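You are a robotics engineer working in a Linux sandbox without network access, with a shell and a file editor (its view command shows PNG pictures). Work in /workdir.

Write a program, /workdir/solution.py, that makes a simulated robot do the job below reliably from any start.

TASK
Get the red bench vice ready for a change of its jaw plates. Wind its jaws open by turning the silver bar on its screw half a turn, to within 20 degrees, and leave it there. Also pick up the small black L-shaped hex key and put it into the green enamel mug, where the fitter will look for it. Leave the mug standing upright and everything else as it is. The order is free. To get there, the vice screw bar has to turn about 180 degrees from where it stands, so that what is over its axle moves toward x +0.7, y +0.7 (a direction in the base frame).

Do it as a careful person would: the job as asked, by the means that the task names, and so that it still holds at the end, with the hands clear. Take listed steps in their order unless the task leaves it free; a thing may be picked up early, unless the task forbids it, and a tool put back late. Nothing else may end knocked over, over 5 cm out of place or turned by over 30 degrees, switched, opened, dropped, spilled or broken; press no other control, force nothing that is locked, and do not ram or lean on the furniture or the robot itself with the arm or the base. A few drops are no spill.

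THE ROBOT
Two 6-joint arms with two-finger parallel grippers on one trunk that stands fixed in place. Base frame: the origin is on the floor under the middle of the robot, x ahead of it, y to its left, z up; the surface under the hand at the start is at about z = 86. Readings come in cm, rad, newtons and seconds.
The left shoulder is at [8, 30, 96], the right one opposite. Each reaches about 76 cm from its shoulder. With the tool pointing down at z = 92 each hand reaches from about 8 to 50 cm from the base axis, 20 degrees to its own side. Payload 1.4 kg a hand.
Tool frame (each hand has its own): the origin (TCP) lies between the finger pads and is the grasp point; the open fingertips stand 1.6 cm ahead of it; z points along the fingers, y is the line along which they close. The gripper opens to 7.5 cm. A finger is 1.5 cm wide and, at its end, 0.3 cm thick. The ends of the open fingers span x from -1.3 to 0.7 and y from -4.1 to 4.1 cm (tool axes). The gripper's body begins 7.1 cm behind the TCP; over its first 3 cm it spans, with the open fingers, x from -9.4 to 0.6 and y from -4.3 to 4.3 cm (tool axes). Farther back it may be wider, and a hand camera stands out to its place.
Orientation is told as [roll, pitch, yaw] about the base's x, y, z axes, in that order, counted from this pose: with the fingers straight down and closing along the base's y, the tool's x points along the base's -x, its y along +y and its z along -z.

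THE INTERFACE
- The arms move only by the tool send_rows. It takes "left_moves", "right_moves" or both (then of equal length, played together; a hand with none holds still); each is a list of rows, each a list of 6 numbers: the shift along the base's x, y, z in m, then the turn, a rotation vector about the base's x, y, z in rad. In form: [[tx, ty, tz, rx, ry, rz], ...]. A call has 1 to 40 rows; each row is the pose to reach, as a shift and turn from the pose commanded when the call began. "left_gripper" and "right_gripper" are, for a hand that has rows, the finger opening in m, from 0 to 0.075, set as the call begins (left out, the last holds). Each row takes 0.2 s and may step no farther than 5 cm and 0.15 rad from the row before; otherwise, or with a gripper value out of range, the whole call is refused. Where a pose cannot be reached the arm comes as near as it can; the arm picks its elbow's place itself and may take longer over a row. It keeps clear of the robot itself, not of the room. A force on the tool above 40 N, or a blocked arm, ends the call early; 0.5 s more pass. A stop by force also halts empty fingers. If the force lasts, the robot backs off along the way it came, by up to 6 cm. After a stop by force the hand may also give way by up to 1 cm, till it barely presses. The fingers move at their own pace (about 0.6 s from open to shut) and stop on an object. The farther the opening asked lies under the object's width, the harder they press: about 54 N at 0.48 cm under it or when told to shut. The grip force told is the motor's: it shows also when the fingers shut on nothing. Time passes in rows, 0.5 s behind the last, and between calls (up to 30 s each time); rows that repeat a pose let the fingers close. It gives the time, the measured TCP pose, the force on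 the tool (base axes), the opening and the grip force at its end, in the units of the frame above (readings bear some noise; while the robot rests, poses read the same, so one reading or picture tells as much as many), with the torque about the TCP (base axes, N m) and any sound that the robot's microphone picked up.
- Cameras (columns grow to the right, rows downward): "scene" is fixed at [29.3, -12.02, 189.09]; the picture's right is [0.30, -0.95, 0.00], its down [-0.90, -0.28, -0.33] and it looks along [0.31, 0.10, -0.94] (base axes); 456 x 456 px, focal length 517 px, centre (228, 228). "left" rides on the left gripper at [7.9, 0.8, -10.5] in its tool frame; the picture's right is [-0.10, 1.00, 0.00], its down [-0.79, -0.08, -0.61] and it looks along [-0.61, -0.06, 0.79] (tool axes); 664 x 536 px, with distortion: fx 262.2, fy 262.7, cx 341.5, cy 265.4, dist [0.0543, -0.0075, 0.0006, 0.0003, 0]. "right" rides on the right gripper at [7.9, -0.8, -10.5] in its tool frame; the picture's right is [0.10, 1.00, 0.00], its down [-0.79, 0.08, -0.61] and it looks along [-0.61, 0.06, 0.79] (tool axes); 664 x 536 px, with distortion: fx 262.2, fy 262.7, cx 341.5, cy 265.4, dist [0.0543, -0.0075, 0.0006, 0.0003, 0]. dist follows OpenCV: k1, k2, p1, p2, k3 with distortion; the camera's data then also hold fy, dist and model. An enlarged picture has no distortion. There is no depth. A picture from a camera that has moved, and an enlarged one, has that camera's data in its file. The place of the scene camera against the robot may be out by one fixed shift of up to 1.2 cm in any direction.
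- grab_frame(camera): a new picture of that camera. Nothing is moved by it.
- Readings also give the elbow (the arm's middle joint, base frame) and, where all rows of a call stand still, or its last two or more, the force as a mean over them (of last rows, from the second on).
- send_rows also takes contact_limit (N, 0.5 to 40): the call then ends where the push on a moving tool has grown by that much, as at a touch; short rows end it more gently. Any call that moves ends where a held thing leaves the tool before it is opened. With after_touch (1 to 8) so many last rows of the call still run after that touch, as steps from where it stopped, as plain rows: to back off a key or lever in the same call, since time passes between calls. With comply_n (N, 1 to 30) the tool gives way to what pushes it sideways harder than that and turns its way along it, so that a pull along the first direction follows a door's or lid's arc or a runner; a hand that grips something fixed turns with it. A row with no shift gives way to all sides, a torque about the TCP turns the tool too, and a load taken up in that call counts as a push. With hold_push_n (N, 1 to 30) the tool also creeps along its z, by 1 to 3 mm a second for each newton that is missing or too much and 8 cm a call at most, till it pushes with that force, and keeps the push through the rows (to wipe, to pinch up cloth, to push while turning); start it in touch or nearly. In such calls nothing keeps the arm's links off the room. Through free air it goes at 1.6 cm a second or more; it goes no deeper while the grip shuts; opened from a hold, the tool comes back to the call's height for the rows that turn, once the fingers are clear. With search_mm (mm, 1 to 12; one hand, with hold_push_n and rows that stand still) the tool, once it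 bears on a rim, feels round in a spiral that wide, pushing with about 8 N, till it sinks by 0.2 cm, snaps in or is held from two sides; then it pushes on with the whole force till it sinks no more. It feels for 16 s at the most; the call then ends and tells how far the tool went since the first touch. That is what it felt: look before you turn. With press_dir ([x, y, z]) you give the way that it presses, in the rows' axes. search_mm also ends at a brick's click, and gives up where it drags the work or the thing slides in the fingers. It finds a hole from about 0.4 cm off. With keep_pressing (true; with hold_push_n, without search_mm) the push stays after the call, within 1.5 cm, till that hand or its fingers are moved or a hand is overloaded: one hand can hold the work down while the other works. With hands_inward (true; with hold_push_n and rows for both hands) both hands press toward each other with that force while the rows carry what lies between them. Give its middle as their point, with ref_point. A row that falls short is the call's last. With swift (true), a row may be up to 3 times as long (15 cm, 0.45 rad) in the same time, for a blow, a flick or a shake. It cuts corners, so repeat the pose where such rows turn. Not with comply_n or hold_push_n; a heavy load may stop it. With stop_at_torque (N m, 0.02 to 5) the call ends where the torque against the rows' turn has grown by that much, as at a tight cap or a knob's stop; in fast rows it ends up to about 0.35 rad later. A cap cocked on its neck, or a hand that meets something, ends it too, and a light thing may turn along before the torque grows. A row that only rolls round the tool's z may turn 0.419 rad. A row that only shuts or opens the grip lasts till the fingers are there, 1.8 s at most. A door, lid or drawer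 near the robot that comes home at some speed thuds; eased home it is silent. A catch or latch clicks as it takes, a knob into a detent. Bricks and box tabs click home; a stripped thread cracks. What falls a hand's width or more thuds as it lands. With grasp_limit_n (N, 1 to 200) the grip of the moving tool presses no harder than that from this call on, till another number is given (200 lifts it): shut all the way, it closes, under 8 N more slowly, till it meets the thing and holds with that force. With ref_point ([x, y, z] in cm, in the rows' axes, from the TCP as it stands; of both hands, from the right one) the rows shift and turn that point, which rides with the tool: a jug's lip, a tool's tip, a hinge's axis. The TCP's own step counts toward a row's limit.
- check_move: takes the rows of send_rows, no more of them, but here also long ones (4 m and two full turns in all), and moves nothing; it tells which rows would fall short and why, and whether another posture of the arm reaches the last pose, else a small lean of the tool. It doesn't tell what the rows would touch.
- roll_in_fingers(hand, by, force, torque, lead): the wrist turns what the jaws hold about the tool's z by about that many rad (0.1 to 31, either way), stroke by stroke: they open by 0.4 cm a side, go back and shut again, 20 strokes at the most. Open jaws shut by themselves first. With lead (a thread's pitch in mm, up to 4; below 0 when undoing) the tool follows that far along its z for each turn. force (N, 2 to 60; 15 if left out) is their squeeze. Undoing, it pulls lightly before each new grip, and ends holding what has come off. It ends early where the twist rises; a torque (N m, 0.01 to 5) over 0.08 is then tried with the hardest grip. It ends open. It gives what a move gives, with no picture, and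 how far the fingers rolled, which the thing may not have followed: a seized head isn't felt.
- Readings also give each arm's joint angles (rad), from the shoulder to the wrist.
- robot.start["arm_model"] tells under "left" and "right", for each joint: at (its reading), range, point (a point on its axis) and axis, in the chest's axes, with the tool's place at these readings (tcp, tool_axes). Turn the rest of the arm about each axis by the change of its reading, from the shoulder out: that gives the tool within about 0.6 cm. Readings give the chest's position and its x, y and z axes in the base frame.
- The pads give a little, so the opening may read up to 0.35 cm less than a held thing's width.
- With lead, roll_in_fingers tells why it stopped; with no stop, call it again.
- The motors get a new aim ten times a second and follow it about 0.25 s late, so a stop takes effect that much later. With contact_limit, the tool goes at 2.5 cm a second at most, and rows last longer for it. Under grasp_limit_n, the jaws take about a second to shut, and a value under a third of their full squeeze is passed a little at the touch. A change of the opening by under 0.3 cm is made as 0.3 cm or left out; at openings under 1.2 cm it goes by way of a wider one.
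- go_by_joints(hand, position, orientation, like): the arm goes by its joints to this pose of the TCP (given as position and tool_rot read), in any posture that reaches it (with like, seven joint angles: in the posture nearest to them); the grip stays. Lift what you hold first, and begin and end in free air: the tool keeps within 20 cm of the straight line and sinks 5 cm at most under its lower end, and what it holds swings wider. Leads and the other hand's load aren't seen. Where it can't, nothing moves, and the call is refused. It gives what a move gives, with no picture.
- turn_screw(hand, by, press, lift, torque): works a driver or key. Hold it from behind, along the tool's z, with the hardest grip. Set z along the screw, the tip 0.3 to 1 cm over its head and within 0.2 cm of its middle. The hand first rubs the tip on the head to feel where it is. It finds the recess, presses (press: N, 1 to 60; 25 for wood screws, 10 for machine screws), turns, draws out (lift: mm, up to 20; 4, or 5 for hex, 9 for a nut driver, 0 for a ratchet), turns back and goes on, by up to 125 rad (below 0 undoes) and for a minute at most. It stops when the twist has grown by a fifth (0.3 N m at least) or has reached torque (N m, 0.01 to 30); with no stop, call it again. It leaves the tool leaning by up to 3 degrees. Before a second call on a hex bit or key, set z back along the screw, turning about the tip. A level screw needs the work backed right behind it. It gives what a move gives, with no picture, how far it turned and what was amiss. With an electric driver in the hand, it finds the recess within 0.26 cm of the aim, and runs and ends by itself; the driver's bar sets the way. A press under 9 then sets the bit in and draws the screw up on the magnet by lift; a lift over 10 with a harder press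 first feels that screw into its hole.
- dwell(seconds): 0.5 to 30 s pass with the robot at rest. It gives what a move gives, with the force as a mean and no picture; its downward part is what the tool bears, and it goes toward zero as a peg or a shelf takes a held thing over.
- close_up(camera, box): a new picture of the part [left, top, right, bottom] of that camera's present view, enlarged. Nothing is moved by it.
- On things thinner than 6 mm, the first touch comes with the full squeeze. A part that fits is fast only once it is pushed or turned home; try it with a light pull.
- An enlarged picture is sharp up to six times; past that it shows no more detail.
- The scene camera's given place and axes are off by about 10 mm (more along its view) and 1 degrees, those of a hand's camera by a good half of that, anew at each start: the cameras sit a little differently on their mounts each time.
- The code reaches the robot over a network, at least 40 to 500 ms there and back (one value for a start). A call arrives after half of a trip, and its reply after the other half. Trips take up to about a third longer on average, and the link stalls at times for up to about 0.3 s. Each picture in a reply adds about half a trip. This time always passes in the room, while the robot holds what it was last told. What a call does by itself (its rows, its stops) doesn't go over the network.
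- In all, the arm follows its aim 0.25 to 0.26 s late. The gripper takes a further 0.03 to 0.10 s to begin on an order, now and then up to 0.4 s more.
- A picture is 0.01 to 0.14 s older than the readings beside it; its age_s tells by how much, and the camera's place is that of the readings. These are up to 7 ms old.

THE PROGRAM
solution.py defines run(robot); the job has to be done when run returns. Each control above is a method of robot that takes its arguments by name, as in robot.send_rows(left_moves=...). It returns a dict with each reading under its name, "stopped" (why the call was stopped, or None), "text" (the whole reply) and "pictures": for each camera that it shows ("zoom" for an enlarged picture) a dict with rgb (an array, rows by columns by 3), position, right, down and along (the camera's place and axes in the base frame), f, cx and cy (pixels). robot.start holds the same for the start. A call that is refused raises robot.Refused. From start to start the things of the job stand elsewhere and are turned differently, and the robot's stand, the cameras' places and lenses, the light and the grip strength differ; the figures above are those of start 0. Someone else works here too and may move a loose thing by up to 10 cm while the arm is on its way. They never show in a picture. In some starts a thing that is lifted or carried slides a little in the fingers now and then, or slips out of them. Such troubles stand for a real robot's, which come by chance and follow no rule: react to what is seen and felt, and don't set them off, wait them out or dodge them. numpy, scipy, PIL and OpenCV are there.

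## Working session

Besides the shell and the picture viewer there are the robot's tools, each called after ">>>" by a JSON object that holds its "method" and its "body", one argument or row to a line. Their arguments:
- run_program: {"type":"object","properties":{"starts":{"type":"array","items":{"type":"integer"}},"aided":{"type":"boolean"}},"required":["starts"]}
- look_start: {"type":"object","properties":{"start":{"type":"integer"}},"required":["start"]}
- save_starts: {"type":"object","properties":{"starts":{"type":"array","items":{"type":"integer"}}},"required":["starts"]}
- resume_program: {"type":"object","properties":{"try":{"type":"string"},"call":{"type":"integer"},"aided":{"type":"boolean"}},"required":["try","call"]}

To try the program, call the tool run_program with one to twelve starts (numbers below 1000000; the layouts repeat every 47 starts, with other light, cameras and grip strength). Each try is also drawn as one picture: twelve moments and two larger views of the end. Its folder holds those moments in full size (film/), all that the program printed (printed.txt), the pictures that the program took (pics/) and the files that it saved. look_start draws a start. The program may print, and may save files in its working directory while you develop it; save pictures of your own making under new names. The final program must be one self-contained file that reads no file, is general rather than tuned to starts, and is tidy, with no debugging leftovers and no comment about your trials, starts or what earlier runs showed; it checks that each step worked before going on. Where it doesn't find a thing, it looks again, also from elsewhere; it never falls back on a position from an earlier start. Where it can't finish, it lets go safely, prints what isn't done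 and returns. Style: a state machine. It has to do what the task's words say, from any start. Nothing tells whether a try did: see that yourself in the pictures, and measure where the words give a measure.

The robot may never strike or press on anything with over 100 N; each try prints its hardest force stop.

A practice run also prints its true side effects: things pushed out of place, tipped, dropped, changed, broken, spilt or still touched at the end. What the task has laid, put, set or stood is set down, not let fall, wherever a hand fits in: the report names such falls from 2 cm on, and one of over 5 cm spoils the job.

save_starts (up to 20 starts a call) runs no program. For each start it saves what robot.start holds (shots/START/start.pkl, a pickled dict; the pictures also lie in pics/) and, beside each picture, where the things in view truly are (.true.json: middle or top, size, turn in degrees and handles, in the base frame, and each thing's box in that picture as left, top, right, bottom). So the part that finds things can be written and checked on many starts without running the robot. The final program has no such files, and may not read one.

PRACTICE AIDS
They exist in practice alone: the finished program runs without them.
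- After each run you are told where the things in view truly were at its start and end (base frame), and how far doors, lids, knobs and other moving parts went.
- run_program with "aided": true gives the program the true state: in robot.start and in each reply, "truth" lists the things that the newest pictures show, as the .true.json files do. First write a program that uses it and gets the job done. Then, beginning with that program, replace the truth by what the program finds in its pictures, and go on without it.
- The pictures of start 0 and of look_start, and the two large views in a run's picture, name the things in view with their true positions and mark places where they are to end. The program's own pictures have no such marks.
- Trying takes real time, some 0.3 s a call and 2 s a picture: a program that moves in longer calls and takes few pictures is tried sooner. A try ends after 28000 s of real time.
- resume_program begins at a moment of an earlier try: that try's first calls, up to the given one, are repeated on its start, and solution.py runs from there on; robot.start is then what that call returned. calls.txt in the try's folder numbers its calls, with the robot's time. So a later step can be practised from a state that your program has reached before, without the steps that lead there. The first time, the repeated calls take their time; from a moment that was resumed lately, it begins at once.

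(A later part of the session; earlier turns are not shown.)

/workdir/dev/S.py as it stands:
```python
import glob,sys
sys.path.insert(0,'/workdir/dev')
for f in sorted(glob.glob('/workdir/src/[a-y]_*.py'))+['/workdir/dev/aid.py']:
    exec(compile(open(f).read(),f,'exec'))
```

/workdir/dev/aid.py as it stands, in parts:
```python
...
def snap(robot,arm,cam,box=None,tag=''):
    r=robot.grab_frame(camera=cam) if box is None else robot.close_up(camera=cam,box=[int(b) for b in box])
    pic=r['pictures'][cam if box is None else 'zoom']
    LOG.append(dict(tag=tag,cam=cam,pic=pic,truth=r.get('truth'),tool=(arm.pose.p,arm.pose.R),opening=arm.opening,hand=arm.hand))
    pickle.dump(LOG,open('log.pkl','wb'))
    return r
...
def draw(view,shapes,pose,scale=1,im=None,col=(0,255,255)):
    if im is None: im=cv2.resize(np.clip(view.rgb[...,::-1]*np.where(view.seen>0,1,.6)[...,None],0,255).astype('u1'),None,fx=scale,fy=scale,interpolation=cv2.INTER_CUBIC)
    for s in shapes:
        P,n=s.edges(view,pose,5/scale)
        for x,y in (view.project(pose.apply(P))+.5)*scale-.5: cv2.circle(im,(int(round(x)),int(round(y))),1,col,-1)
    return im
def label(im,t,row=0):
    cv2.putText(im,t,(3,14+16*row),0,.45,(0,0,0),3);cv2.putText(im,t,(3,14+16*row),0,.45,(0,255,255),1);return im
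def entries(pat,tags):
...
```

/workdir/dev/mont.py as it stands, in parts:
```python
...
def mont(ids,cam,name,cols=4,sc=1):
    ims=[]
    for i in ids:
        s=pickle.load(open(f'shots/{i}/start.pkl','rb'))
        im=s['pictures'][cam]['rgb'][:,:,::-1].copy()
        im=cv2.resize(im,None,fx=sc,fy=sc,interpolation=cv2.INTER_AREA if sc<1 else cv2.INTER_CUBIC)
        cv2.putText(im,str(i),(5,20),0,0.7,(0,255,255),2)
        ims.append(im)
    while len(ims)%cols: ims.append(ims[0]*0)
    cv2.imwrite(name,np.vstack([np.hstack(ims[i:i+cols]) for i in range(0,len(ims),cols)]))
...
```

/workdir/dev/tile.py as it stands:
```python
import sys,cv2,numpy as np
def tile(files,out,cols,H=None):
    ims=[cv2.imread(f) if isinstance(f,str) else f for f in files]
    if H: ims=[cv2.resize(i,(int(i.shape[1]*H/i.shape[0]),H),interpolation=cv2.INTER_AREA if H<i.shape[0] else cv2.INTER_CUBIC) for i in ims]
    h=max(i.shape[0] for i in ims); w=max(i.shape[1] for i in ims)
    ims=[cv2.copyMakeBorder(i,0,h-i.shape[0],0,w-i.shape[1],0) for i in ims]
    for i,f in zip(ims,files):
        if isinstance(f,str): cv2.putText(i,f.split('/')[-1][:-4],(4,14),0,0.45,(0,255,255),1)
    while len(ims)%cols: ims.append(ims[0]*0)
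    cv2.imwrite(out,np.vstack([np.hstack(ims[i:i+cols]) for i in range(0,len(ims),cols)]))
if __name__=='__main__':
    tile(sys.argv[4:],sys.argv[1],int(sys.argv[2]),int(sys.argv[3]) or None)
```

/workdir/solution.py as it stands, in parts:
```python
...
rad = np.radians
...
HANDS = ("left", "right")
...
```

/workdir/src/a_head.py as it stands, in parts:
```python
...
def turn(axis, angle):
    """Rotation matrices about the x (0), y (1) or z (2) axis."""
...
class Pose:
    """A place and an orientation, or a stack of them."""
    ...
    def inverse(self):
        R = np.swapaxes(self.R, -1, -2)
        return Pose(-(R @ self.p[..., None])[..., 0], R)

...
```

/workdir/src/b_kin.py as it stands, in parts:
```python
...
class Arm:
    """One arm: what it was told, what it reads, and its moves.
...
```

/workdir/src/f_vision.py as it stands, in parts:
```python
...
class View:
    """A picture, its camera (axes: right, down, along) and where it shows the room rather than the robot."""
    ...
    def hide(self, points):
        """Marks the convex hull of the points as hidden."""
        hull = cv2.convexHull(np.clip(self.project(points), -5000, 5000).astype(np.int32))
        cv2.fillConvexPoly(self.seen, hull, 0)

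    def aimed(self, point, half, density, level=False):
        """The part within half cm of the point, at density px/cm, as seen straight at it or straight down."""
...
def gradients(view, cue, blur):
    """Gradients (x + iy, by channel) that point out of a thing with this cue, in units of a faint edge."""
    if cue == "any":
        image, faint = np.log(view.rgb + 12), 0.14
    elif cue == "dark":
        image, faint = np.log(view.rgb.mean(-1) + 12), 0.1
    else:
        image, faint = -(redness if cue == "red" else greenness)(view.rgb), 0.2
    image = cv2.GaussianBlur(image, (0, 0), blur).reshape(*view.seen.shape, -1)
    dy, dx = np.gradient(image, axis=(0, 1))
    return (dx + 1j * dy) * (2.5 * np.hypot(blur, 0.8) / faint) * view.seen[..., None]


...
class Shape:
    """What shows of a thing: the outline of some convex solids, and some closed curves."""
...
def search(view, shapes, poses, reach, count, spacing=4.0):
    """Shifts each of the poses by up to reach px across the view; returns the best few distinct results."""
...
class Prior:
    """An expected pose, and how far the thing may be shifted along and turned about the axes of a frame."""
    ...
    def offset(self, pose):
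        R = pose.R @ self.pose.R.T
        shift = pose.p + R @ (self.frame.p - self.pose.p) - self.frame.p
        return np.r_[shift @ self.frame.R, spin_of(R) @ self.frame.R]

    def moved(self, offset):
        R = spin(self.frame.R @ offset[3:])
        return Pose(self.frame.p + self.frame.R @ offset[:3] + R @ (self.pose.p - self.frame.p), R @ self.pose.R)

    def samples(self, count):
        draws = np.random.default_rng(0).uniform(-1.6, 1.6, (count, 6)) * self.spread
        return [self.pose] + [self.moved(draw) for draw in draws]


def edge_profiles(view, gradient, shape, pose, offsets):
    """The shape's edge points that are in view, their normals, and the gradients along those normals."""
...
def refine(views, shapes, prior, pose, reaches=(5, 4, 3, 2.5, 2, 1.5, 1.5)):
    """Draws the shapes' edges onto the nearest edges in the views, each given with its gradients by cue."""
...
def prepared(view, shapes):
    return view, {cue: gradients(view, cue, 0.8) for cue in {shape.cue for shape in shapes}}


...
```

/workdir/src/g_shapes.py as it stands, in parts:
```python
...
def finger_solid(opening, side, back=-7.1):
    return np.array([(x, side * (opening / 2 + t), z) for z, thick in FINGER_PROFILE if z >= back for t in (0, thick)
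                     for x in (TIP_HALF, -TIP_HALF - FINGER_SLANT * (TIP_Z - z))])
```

View /workdir/dev/t.png

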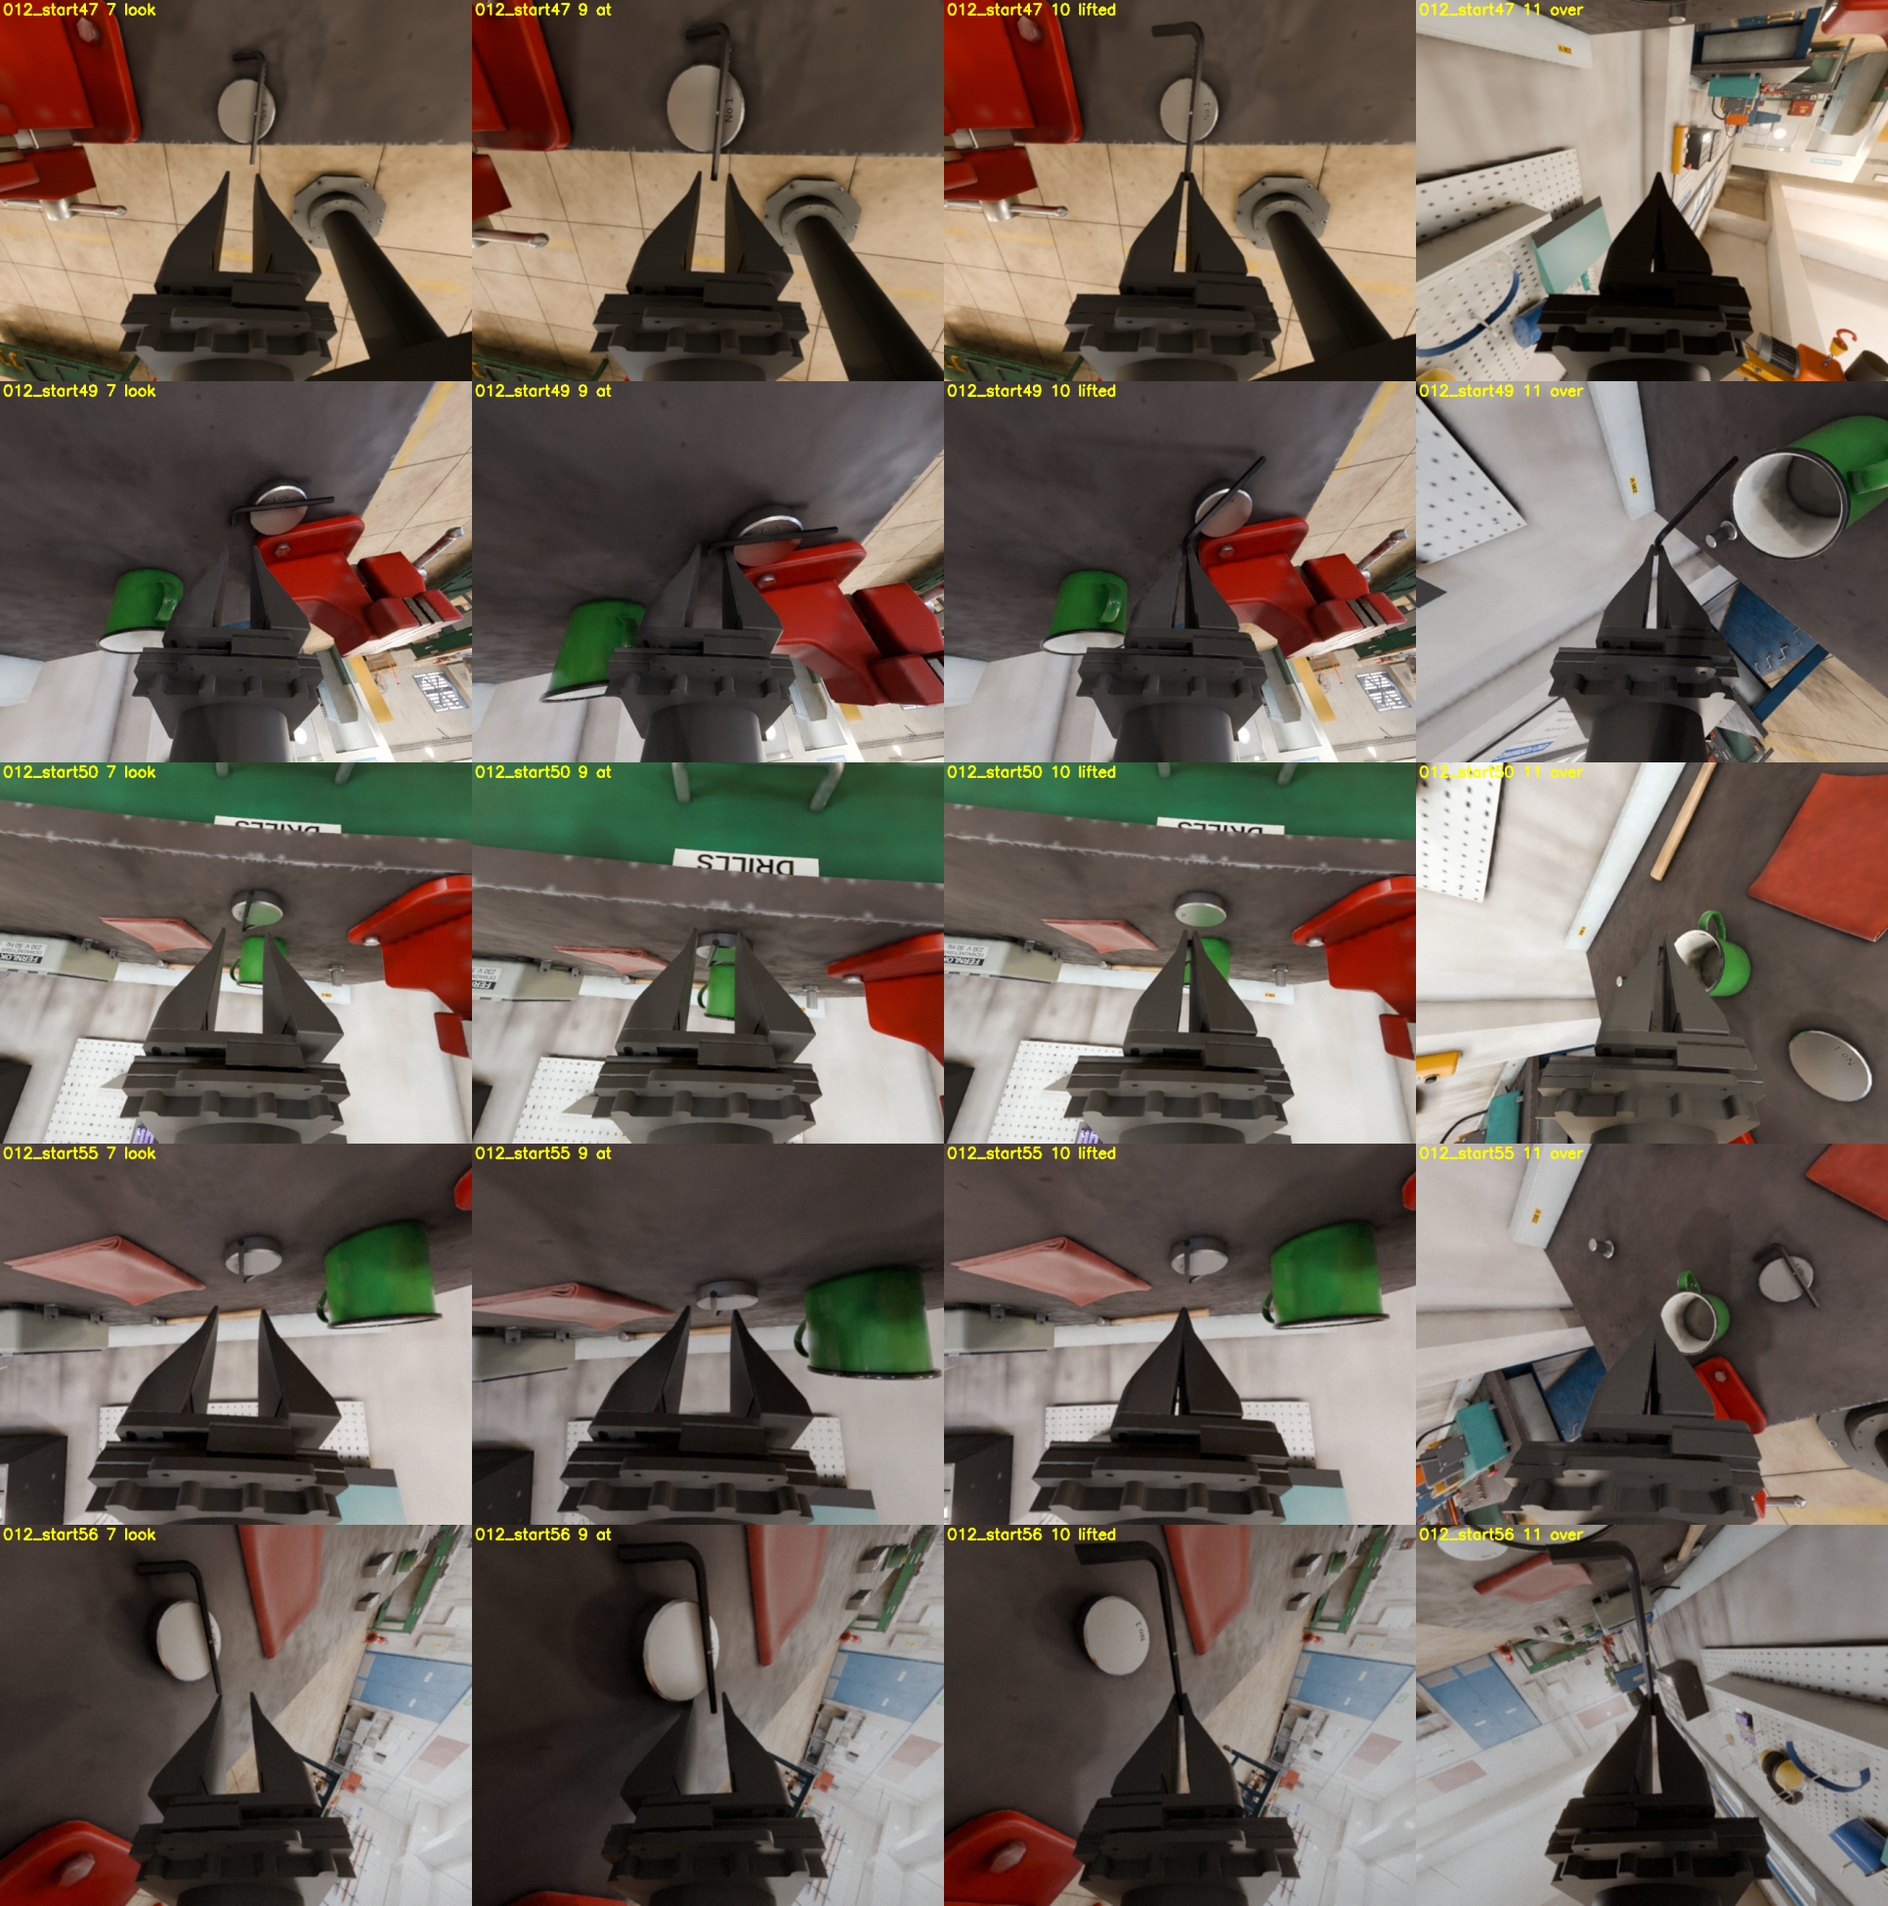

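```bash
cd /workdir && cat > dev/f1.py <<'E'
from S import *
from tile import tile
ims=[]
for e in list(entries('012_start47,012_start49,012_start55','start,bar')):
    v=View.of(e['pic']);tool=Pose(*e['tool'])
    c=tool.inverse()@v.pose;print(e['name'],e['cam'],c.p,e['opening'],v.focal,v.centre)
    sh=[Shape('dark',[finger_solid(e['opening'],s) for s in(-1,1)])]
    im=draw(v,sh,tool,2);ims.append(label(im[400:1000,150:1200].copy(),e['name']))
tile(ims[:6],'dev/t.png',2)
E
python3 dev/f1.py
```

```text
012/47:0 left [  7.93   0.75 -10.43] 7.5 [262.2 262.7] [341.  264.9]
012/47:1 right [  7.86  -0.8  -10.59] 7.5 [262.2 262.7] [341.  264.9]
012/47:6 left [  7.96   0.75 -10.44] 0.0 [262.2 262.7] [341.  264.9]
012/49:0 left [  7.96   0.75 -10.43] 7.51 [262.2 262.7] [341.  264.9]
012/49:1 right [  7.87  -0.82 -10.56] 7.51 [262.2 262.7] [341.  264.9]
012/49:6 left [  7.94   0.79 -10.44] 0.0 [262.2 262.7] [341.  264.9]
012/55:0 left [  7.91   0.75 -10.45] 7.49 [262.2 262.7] [341.  264.9]
012/55:1 right [  7.88  -0.79 -10.57] 7.49 [262.2 262.7] [341.  264.9]
012/55:6 right [  7.89  -0.84 -10.55] 0.0 [262.2 262.7] [341.  264.9]
```

View /workdir/dev/t.png

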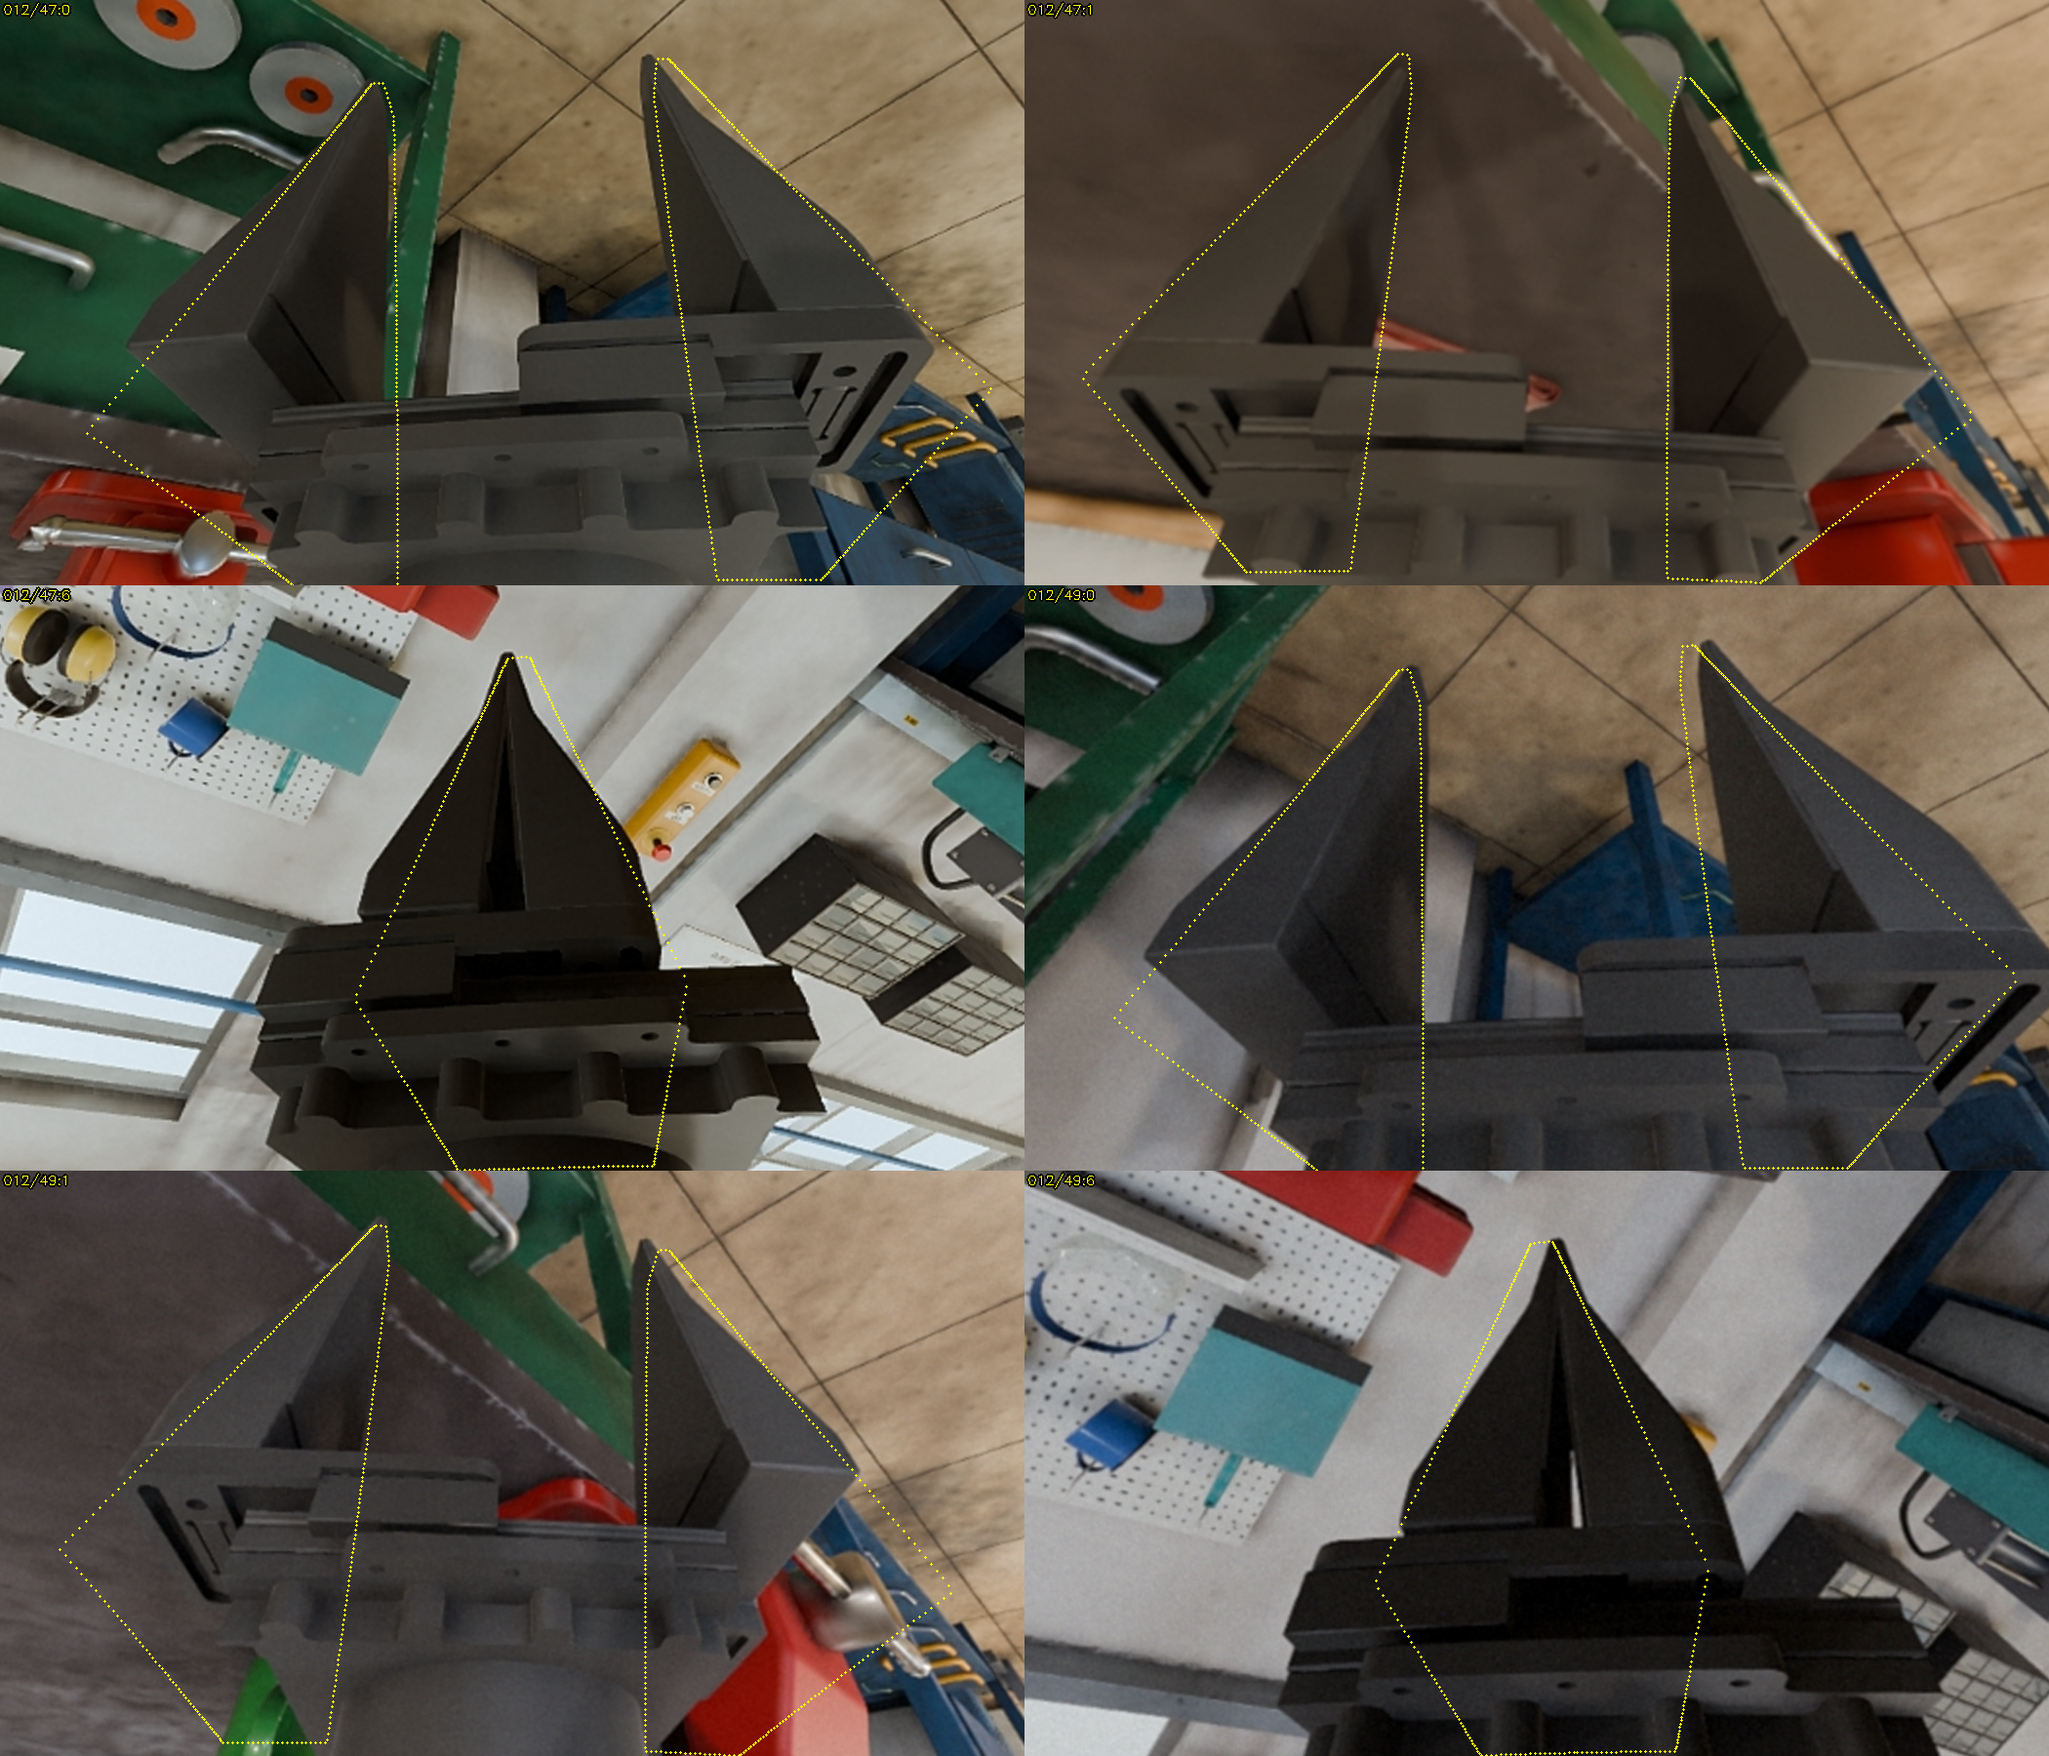

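```bash
cd /workdir && cat dev/v2.py && cat > dev/f2.py <<'E'
from S import *
from tile import tile
from scipy.optimize import minimize
def fingers(d,opening):
    rows=[(d[0],d[1],d[2],-0.6),(d[3],d[4],d[5],-0.6-.87*(1.6-d[3])),(d[6],d[7],d[8],-0.6-.87*(1.6-d[6])),(-6,d[9],d[10],-0.6-.87*7.6)]
    return Shape('any',[np.array([(x,s*(opening/2+t),z) for z,g,o,far in pair for t in (g,o) for x in (0.6,far)]) for s in(-1,1) for pair in zip(rows,rows[1:])])
d=np.array([1.6,0,.2,0,.05,.6,-4,.25,2.1,.35,2.3])
BODY=np.array([(x,y,z) for x in(0.8,-10) for y in(-9,9) for z in(-4.9,-9)])
data=[]
for i in range(60):
    st=pickle.load(open(f'shots/{i}/start.pkl','rb'))
    for h in HANDS:
        a=type('R',(),dict(start=st));a=Arm(a,h);v=View.of(st['pictures'][h]);v.pose=a.pose.inverse()@v.pose;v.hide(BODY)
        data.append((v,a.opening,'%d%s'%(i,h[0])))
I=Pose(np.zeros(3),np.eye(3))
def fit(v,op,d):
    pr=Prior(I,Pose(np.array([7.9,0,-10.5]),np.eye(3)),np.r_[.3,.3,.3,rad([.5]*3)])
    sh=[fingers(d,op)]
    w=v.aimed(np.array([0,0,-1.]),8,12)
    st=search(w,sh,pr.samples(12),10,3)
    pv=[prepared(v,sh)]
    return max((refine(pv,sh,pr,s) for s in st),key=lambda f:f.score),pv[0][1]['any'],pr
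for it in range(3):
    F=[fit(v,op,d) for v,op,_ in data]
    O=np.array([pr.offset(f.pose) for f,g,pr in F]);Q=np.array([f.quality[0] for f,g,pr in F])
    print('q',np.percentile(Q,[0,10,50,90]),'mean',O.mean(0),'sd',O.std(0))
    m=np.median(O,0)
    good=[(v,op,pr.moved(o-m),g) for (v,op,_),(f,g,pr),o in zip(data,F,O) if f.quality[0]>np.percentile(Q,70)]
    def cost(d):
        s=0
        for v,op,pose,g in good:
            _,n,prof,_=edge_profiles(v,g,fingers(d,op),pose,np.array([0.]))
            s+=np.sqrt(np.linalg.norm((prof*np.conj(n[...,None])).real,axis=-1)).mean()
        return -s/len(good)
    r=minimize(cost,d,method='Powell',bounds=[(x-.25,x+.25) for x in d],options=dict(maxfev=260,xtol=.01));d=r.x;print(d,r.fun,flush=True)
ims=[label(draw(v,[fingers(d,op)],f.pose,2)[400:900,200:1150].copy(),n+' %.2f'%f.quality[0]) for (v,op,n),(f,g,pr) in zip(data,F)]
o=np.argsort(Q);tile([ims[i] for i in list(o[:4])+list(o[-2:])],'dev/t.png',2)
E
time python3 dev/f2.py
```

```text
from S import *
from tile import tile
D=[]
for v,pp,mid,sp,p in pickle.load(open('/tmp/vice.pkl','rb')):
    v['pose']=Pose(**v['pose']);v=View(**v);pr=Prior(Pose(**pp),Pose(mid,np.eye(3)),sp)
    a=v.aimed(mid,19,9);D.append([prepared(a,[VICE,HUB]),pr,Pose(**p),redness(a.rgb)])
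def mask(a,solids,pose):
    m=np.zeros(a.seen.shape,'u1')
    for s in solids: cv2.fillConvexPoly(m,cv2.convexHull((a.project(pose.apply(s))*16).astype('i4')),255,cv2.LINE_8,4)
    return m
def shape(d):
    S=vice_shape(d[:23]);S.solids[1]=slab([(d[5],d[6]),(d[5],d[7]),(d[8],d[9]),(7,d[9]),(7,d[23]),(d[24],d[23])],d[10]);return S
def cost(d,I):
    S=shape(d);return sum((np.abs(mask(x[0][0],S.solids,x[2])/255.-x[3])*i).sum() for x,i in zip(D,I))/1000
d=np.array(VICE_DIMENSIONS+[-3.,3.]);d[5]=2.2
for it in range(14):
    I=[]
    for x in D:
        sh=[replace(shape(d),weight=.6),bar_shape(0),replace(HUB,weight=.6)];x[2]=refine([x[0]],sh,x[1],x[2],(6,4,3,2,2)).pose;a=x[0][0]
        ig=mask(a,sh[1].solids+HUB.solids+[slab([(6.4,5),(6.4,7.5),(8.5,7.5),(8.5,5)],7.1)]*int(a.pose.p[2]>150),x[2])
        I.append((cv2.dilate(ig,np.ones((3,3)))==0)*(a.seen>0))
    c=cost(d,I)
    for j in range(len(d)):
        for s in (.3,-.3,.1,-.1) if it<7 else (.1,-.1):
            e=d.copy();e[j]+=s;c2=cost(e,I)
            if c2<c-.01:d,c=e,c2;break
    print(it,'%.2f'%c,d.round(1).tolist() if it%4==1 else '',flush=True)
ims=[]
for x in D:
    sh=[shape(d),bar_shape(0),HUB];f=refine([x[0]],sh,x[1],x[2]);o=x[1].offset(f.pose)
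    if x[0][0].pose.p[2]<150:print(f.quality,f.pose.p-x[1].pose.p,np.degrees(o[3:]))
    ims.append(draw(x[0][0],sh,f.pose))
tile(ims[:15],'dev/t.png',5)
q [0.28 0.52 0.68 0.79] mean [-0.12 -0.02 -0.07 -0.   -0.    0.  ] sd [0.44 0.29 0.44 0.01 0.   0.  ]
[ 1.52 -0.    0.33 -0.14  0.03  0.43 -4.24  0.28  2.02  0.26  2.54] -2.4502240825704176
Still running in the background as job /tmp/bash_jobs.1000/af0232f2801f (pid 3241).
```

View /workdir/dev/t.png

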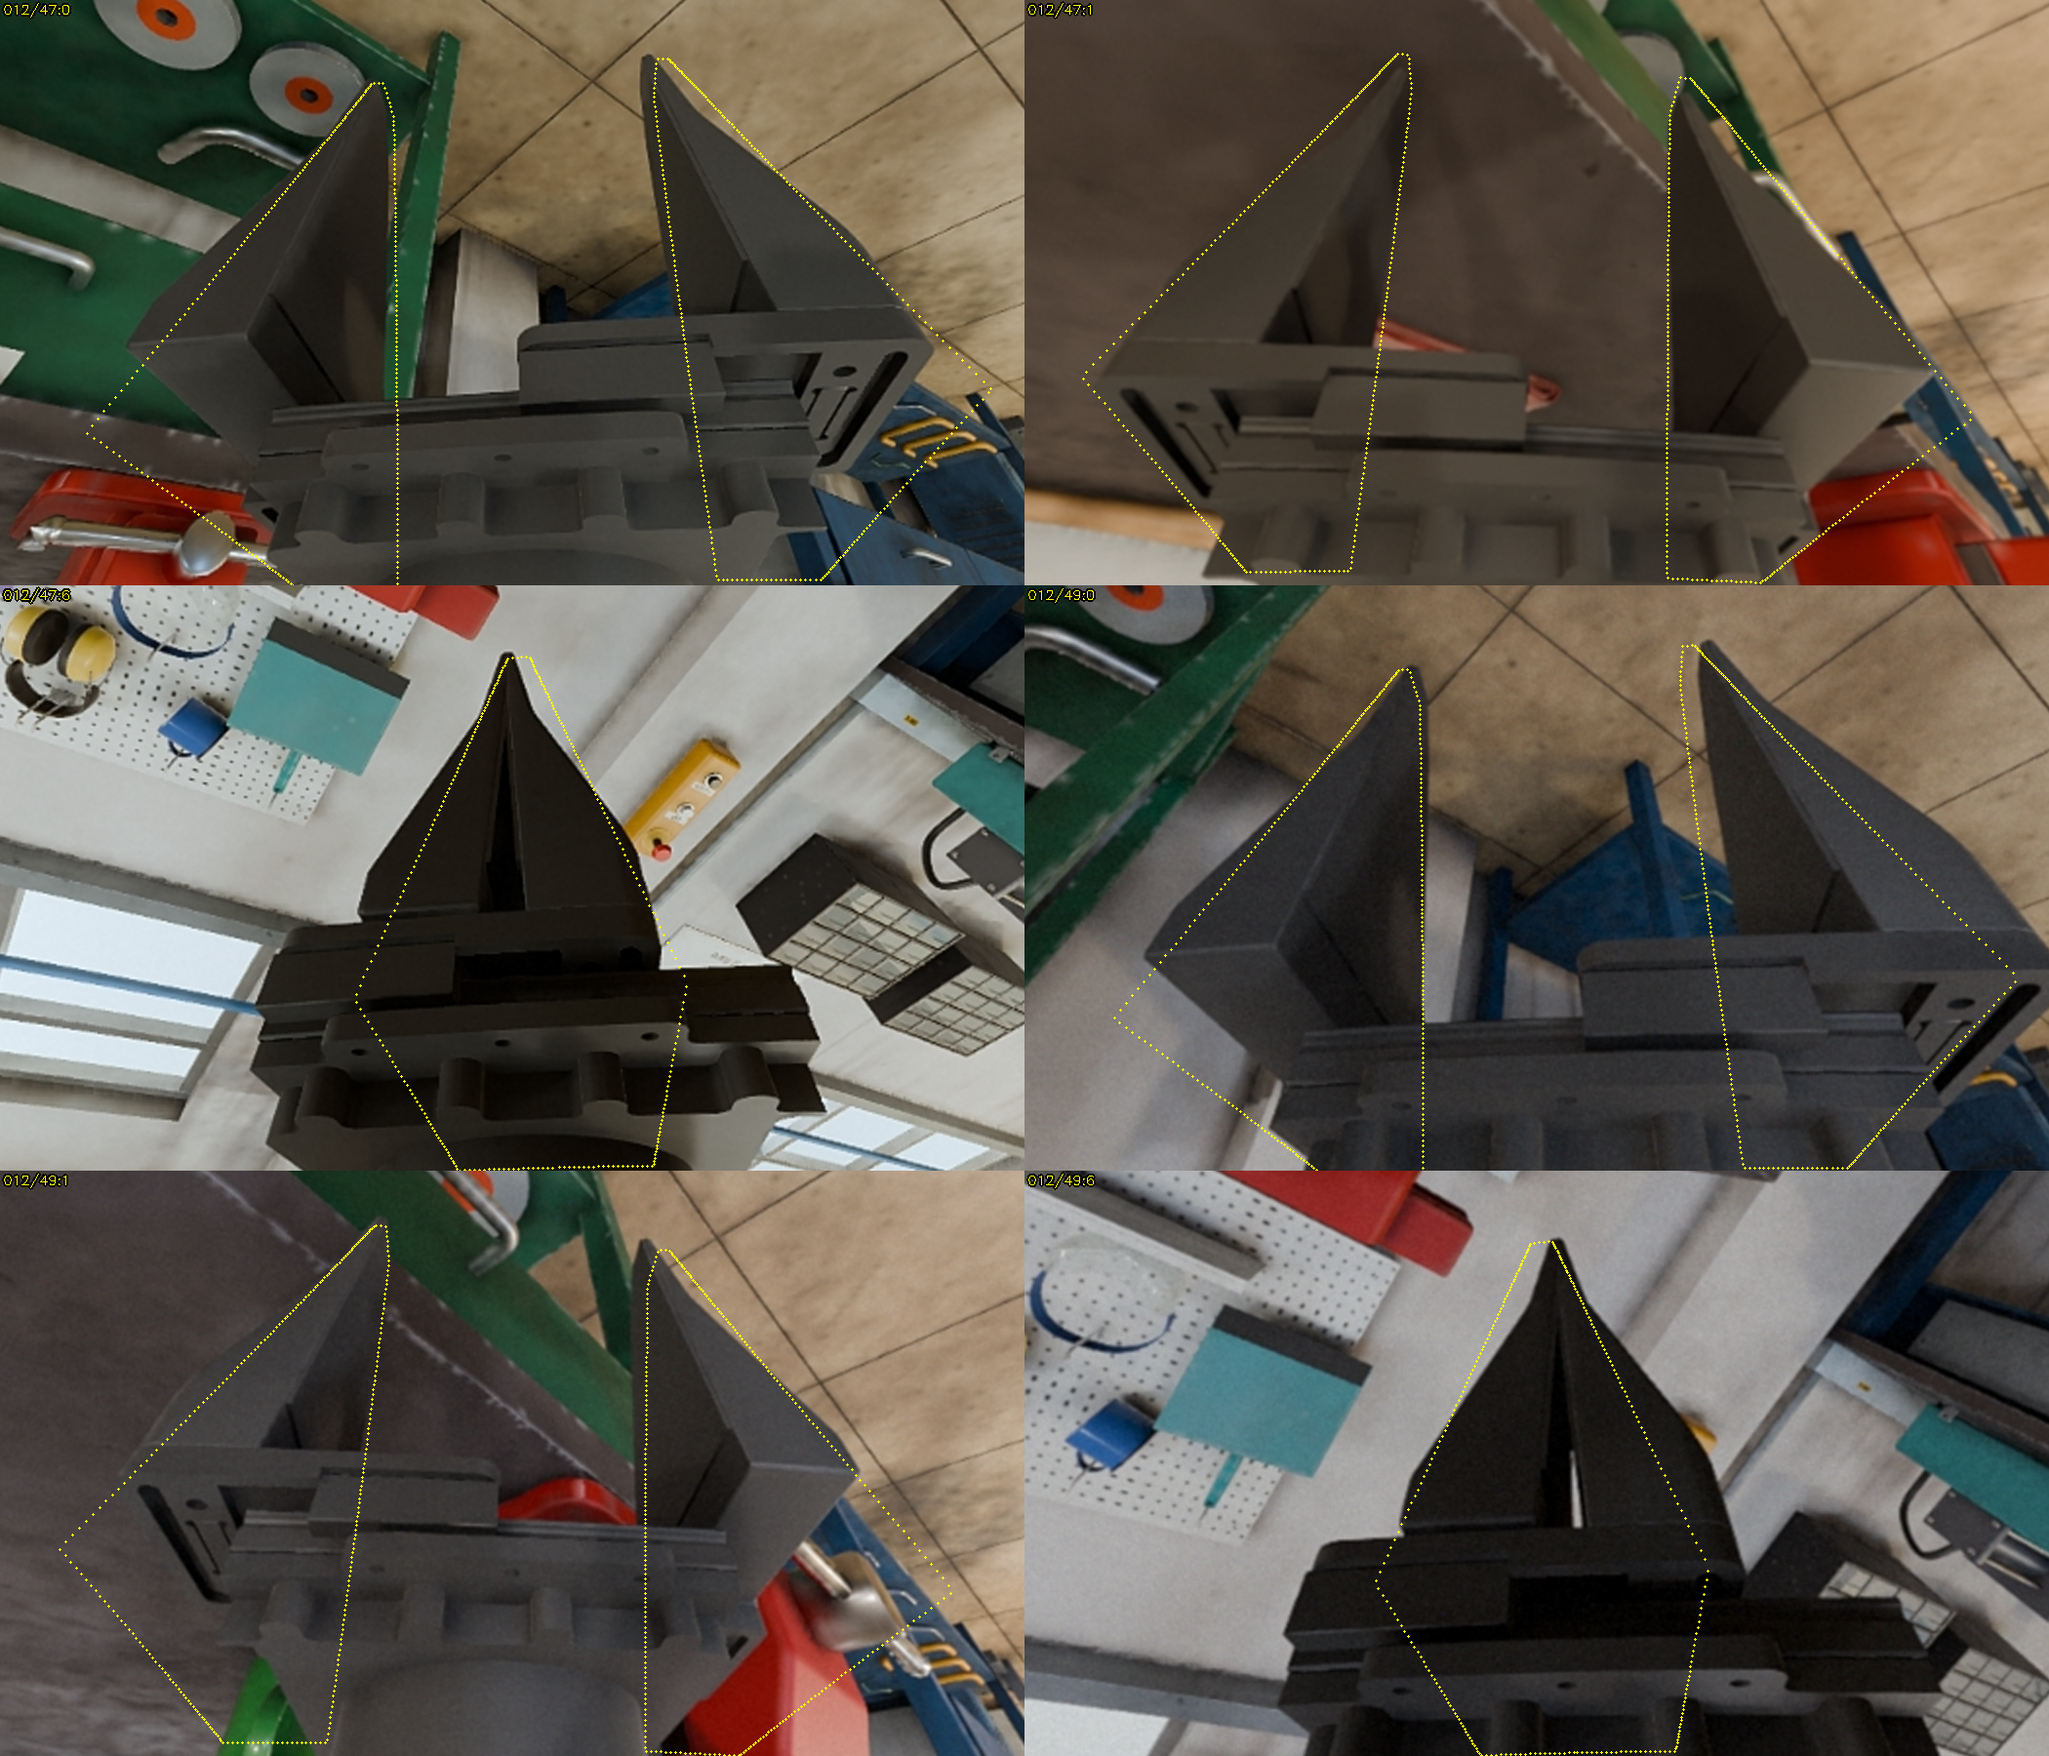

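```bash
sleep 5; cat /tmp/bash_jobs.1000/af0232f2801f/stdout | tail -5; top -bn1 | head -12
```

```text
    if x[0][0].pose.p[2]<150:print(f.quality,f.pose.p-x[1].pose.p,np.degrees(o[3:]))
    ims.append(draw(x[0][0],sh,f.pose))
tile(ims[:15],'dev/t.png',5)
q [0.28 0.52 0.68 0.79] mean [-0.12 -0.02 -0.07 -0.   -0.    0.  ] sd [0.44 0.29 0.44 0.01 0.   0.  ]
[ 1.52 -0.    0.33 -0.14  0.03  0.43 -4.24  0.28  2.02  0.26  2.54] -2.4502240825704176
Still running in the background as job /tmp/bash_jobs.1000/fcba7d1023d0 (pid 3265).
```

```bash
cd /workdir && free -m | head -2; cat /sys/fs/cgroup/memory.max; python3 - <<'E'
s=open('src/f_vision.py').read()
s=s.replace("return (dx + 1j * dy) * (2.5 * np.hypot(blur, 0.8) / faint) * view.seen[..., None]","return ((dx + 1j * dy) * (2.5 * np.hypot(blur, 0.8) / faint) * view.seen[..., None]).astype(np.complex64)")
open('src/f_vision.py','w').write(s)
s=open('dev/f2.py').read()
s=s.replace("data.append((v,a.opening","v=v.aimed(np.array([0,0,-1.]),8.5,17);data.append((v,a.opening").replace("d=np.array([1.6,0,.2,0,.05,.6,-4,.25,2.1,.35,2.3])","d=np.array([1.55,0,.3,-.14,.03,.43,-4.24,.28,2.02,.26,2.54])")
s=s.replace("[400:900,200:1150].copy()","").replace("range(3)","range(2)").replace("tile([ims[i] for i in list(o[:4])+list(o[-2:])],'dev/t.png',2)","tile([ims[i] for i in list(o[:4])+list(o[-2:])],'dev/t.png',3)")
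s=s.replace("O.std(0))","O.std(0),'along/perp sd',(O[Q>.6,:3]@turn(1,-.6)).std(0),np.degrees(O[Q>.6,3:].std(0)))")
open('dev/f2.py','w').write(s)
E
time timeout 500 python3 dev/f2.py
```

```text
               total        used        free      shared  buff/cache   available
Mem:            3984         288        3771          13          95        3695
q [0.4  0.57 0.73 0.84] mean [ 0.   -0.02  0.   -0.   -0.    0.  ] sd [0.46 0.3  0.44 0.01 0.   0.  ] along/perp sd [0.37 0.27 0.54] [0.33 0.13 0.23]
[ 1.5   0.    0.32 -0.28  0.04  0.49 -4.3   0.32  2.02  0.31  2.69] -2.6067409644799624
q [0.42 0.57 0.75 0.85] mean [ 0.01 -0.02  0.03 -0.   -0.    0.  ] sd [0.45 0.3  0.46 0.01 0.   0.  ] along/perp sd [0.35 0.28 0.56] [0.34 0.16 0.24]
[ 1.49  0.01  0.32 -0.45  0.05  0.52 -4.24  0.37  2.    0.39  2.77] -2.6183603284136265cat: /sys/fs/cgroup/memory.max: No such file or directory

real	0m45.783s
user	0m45.133s
sys	0m0.746s
```

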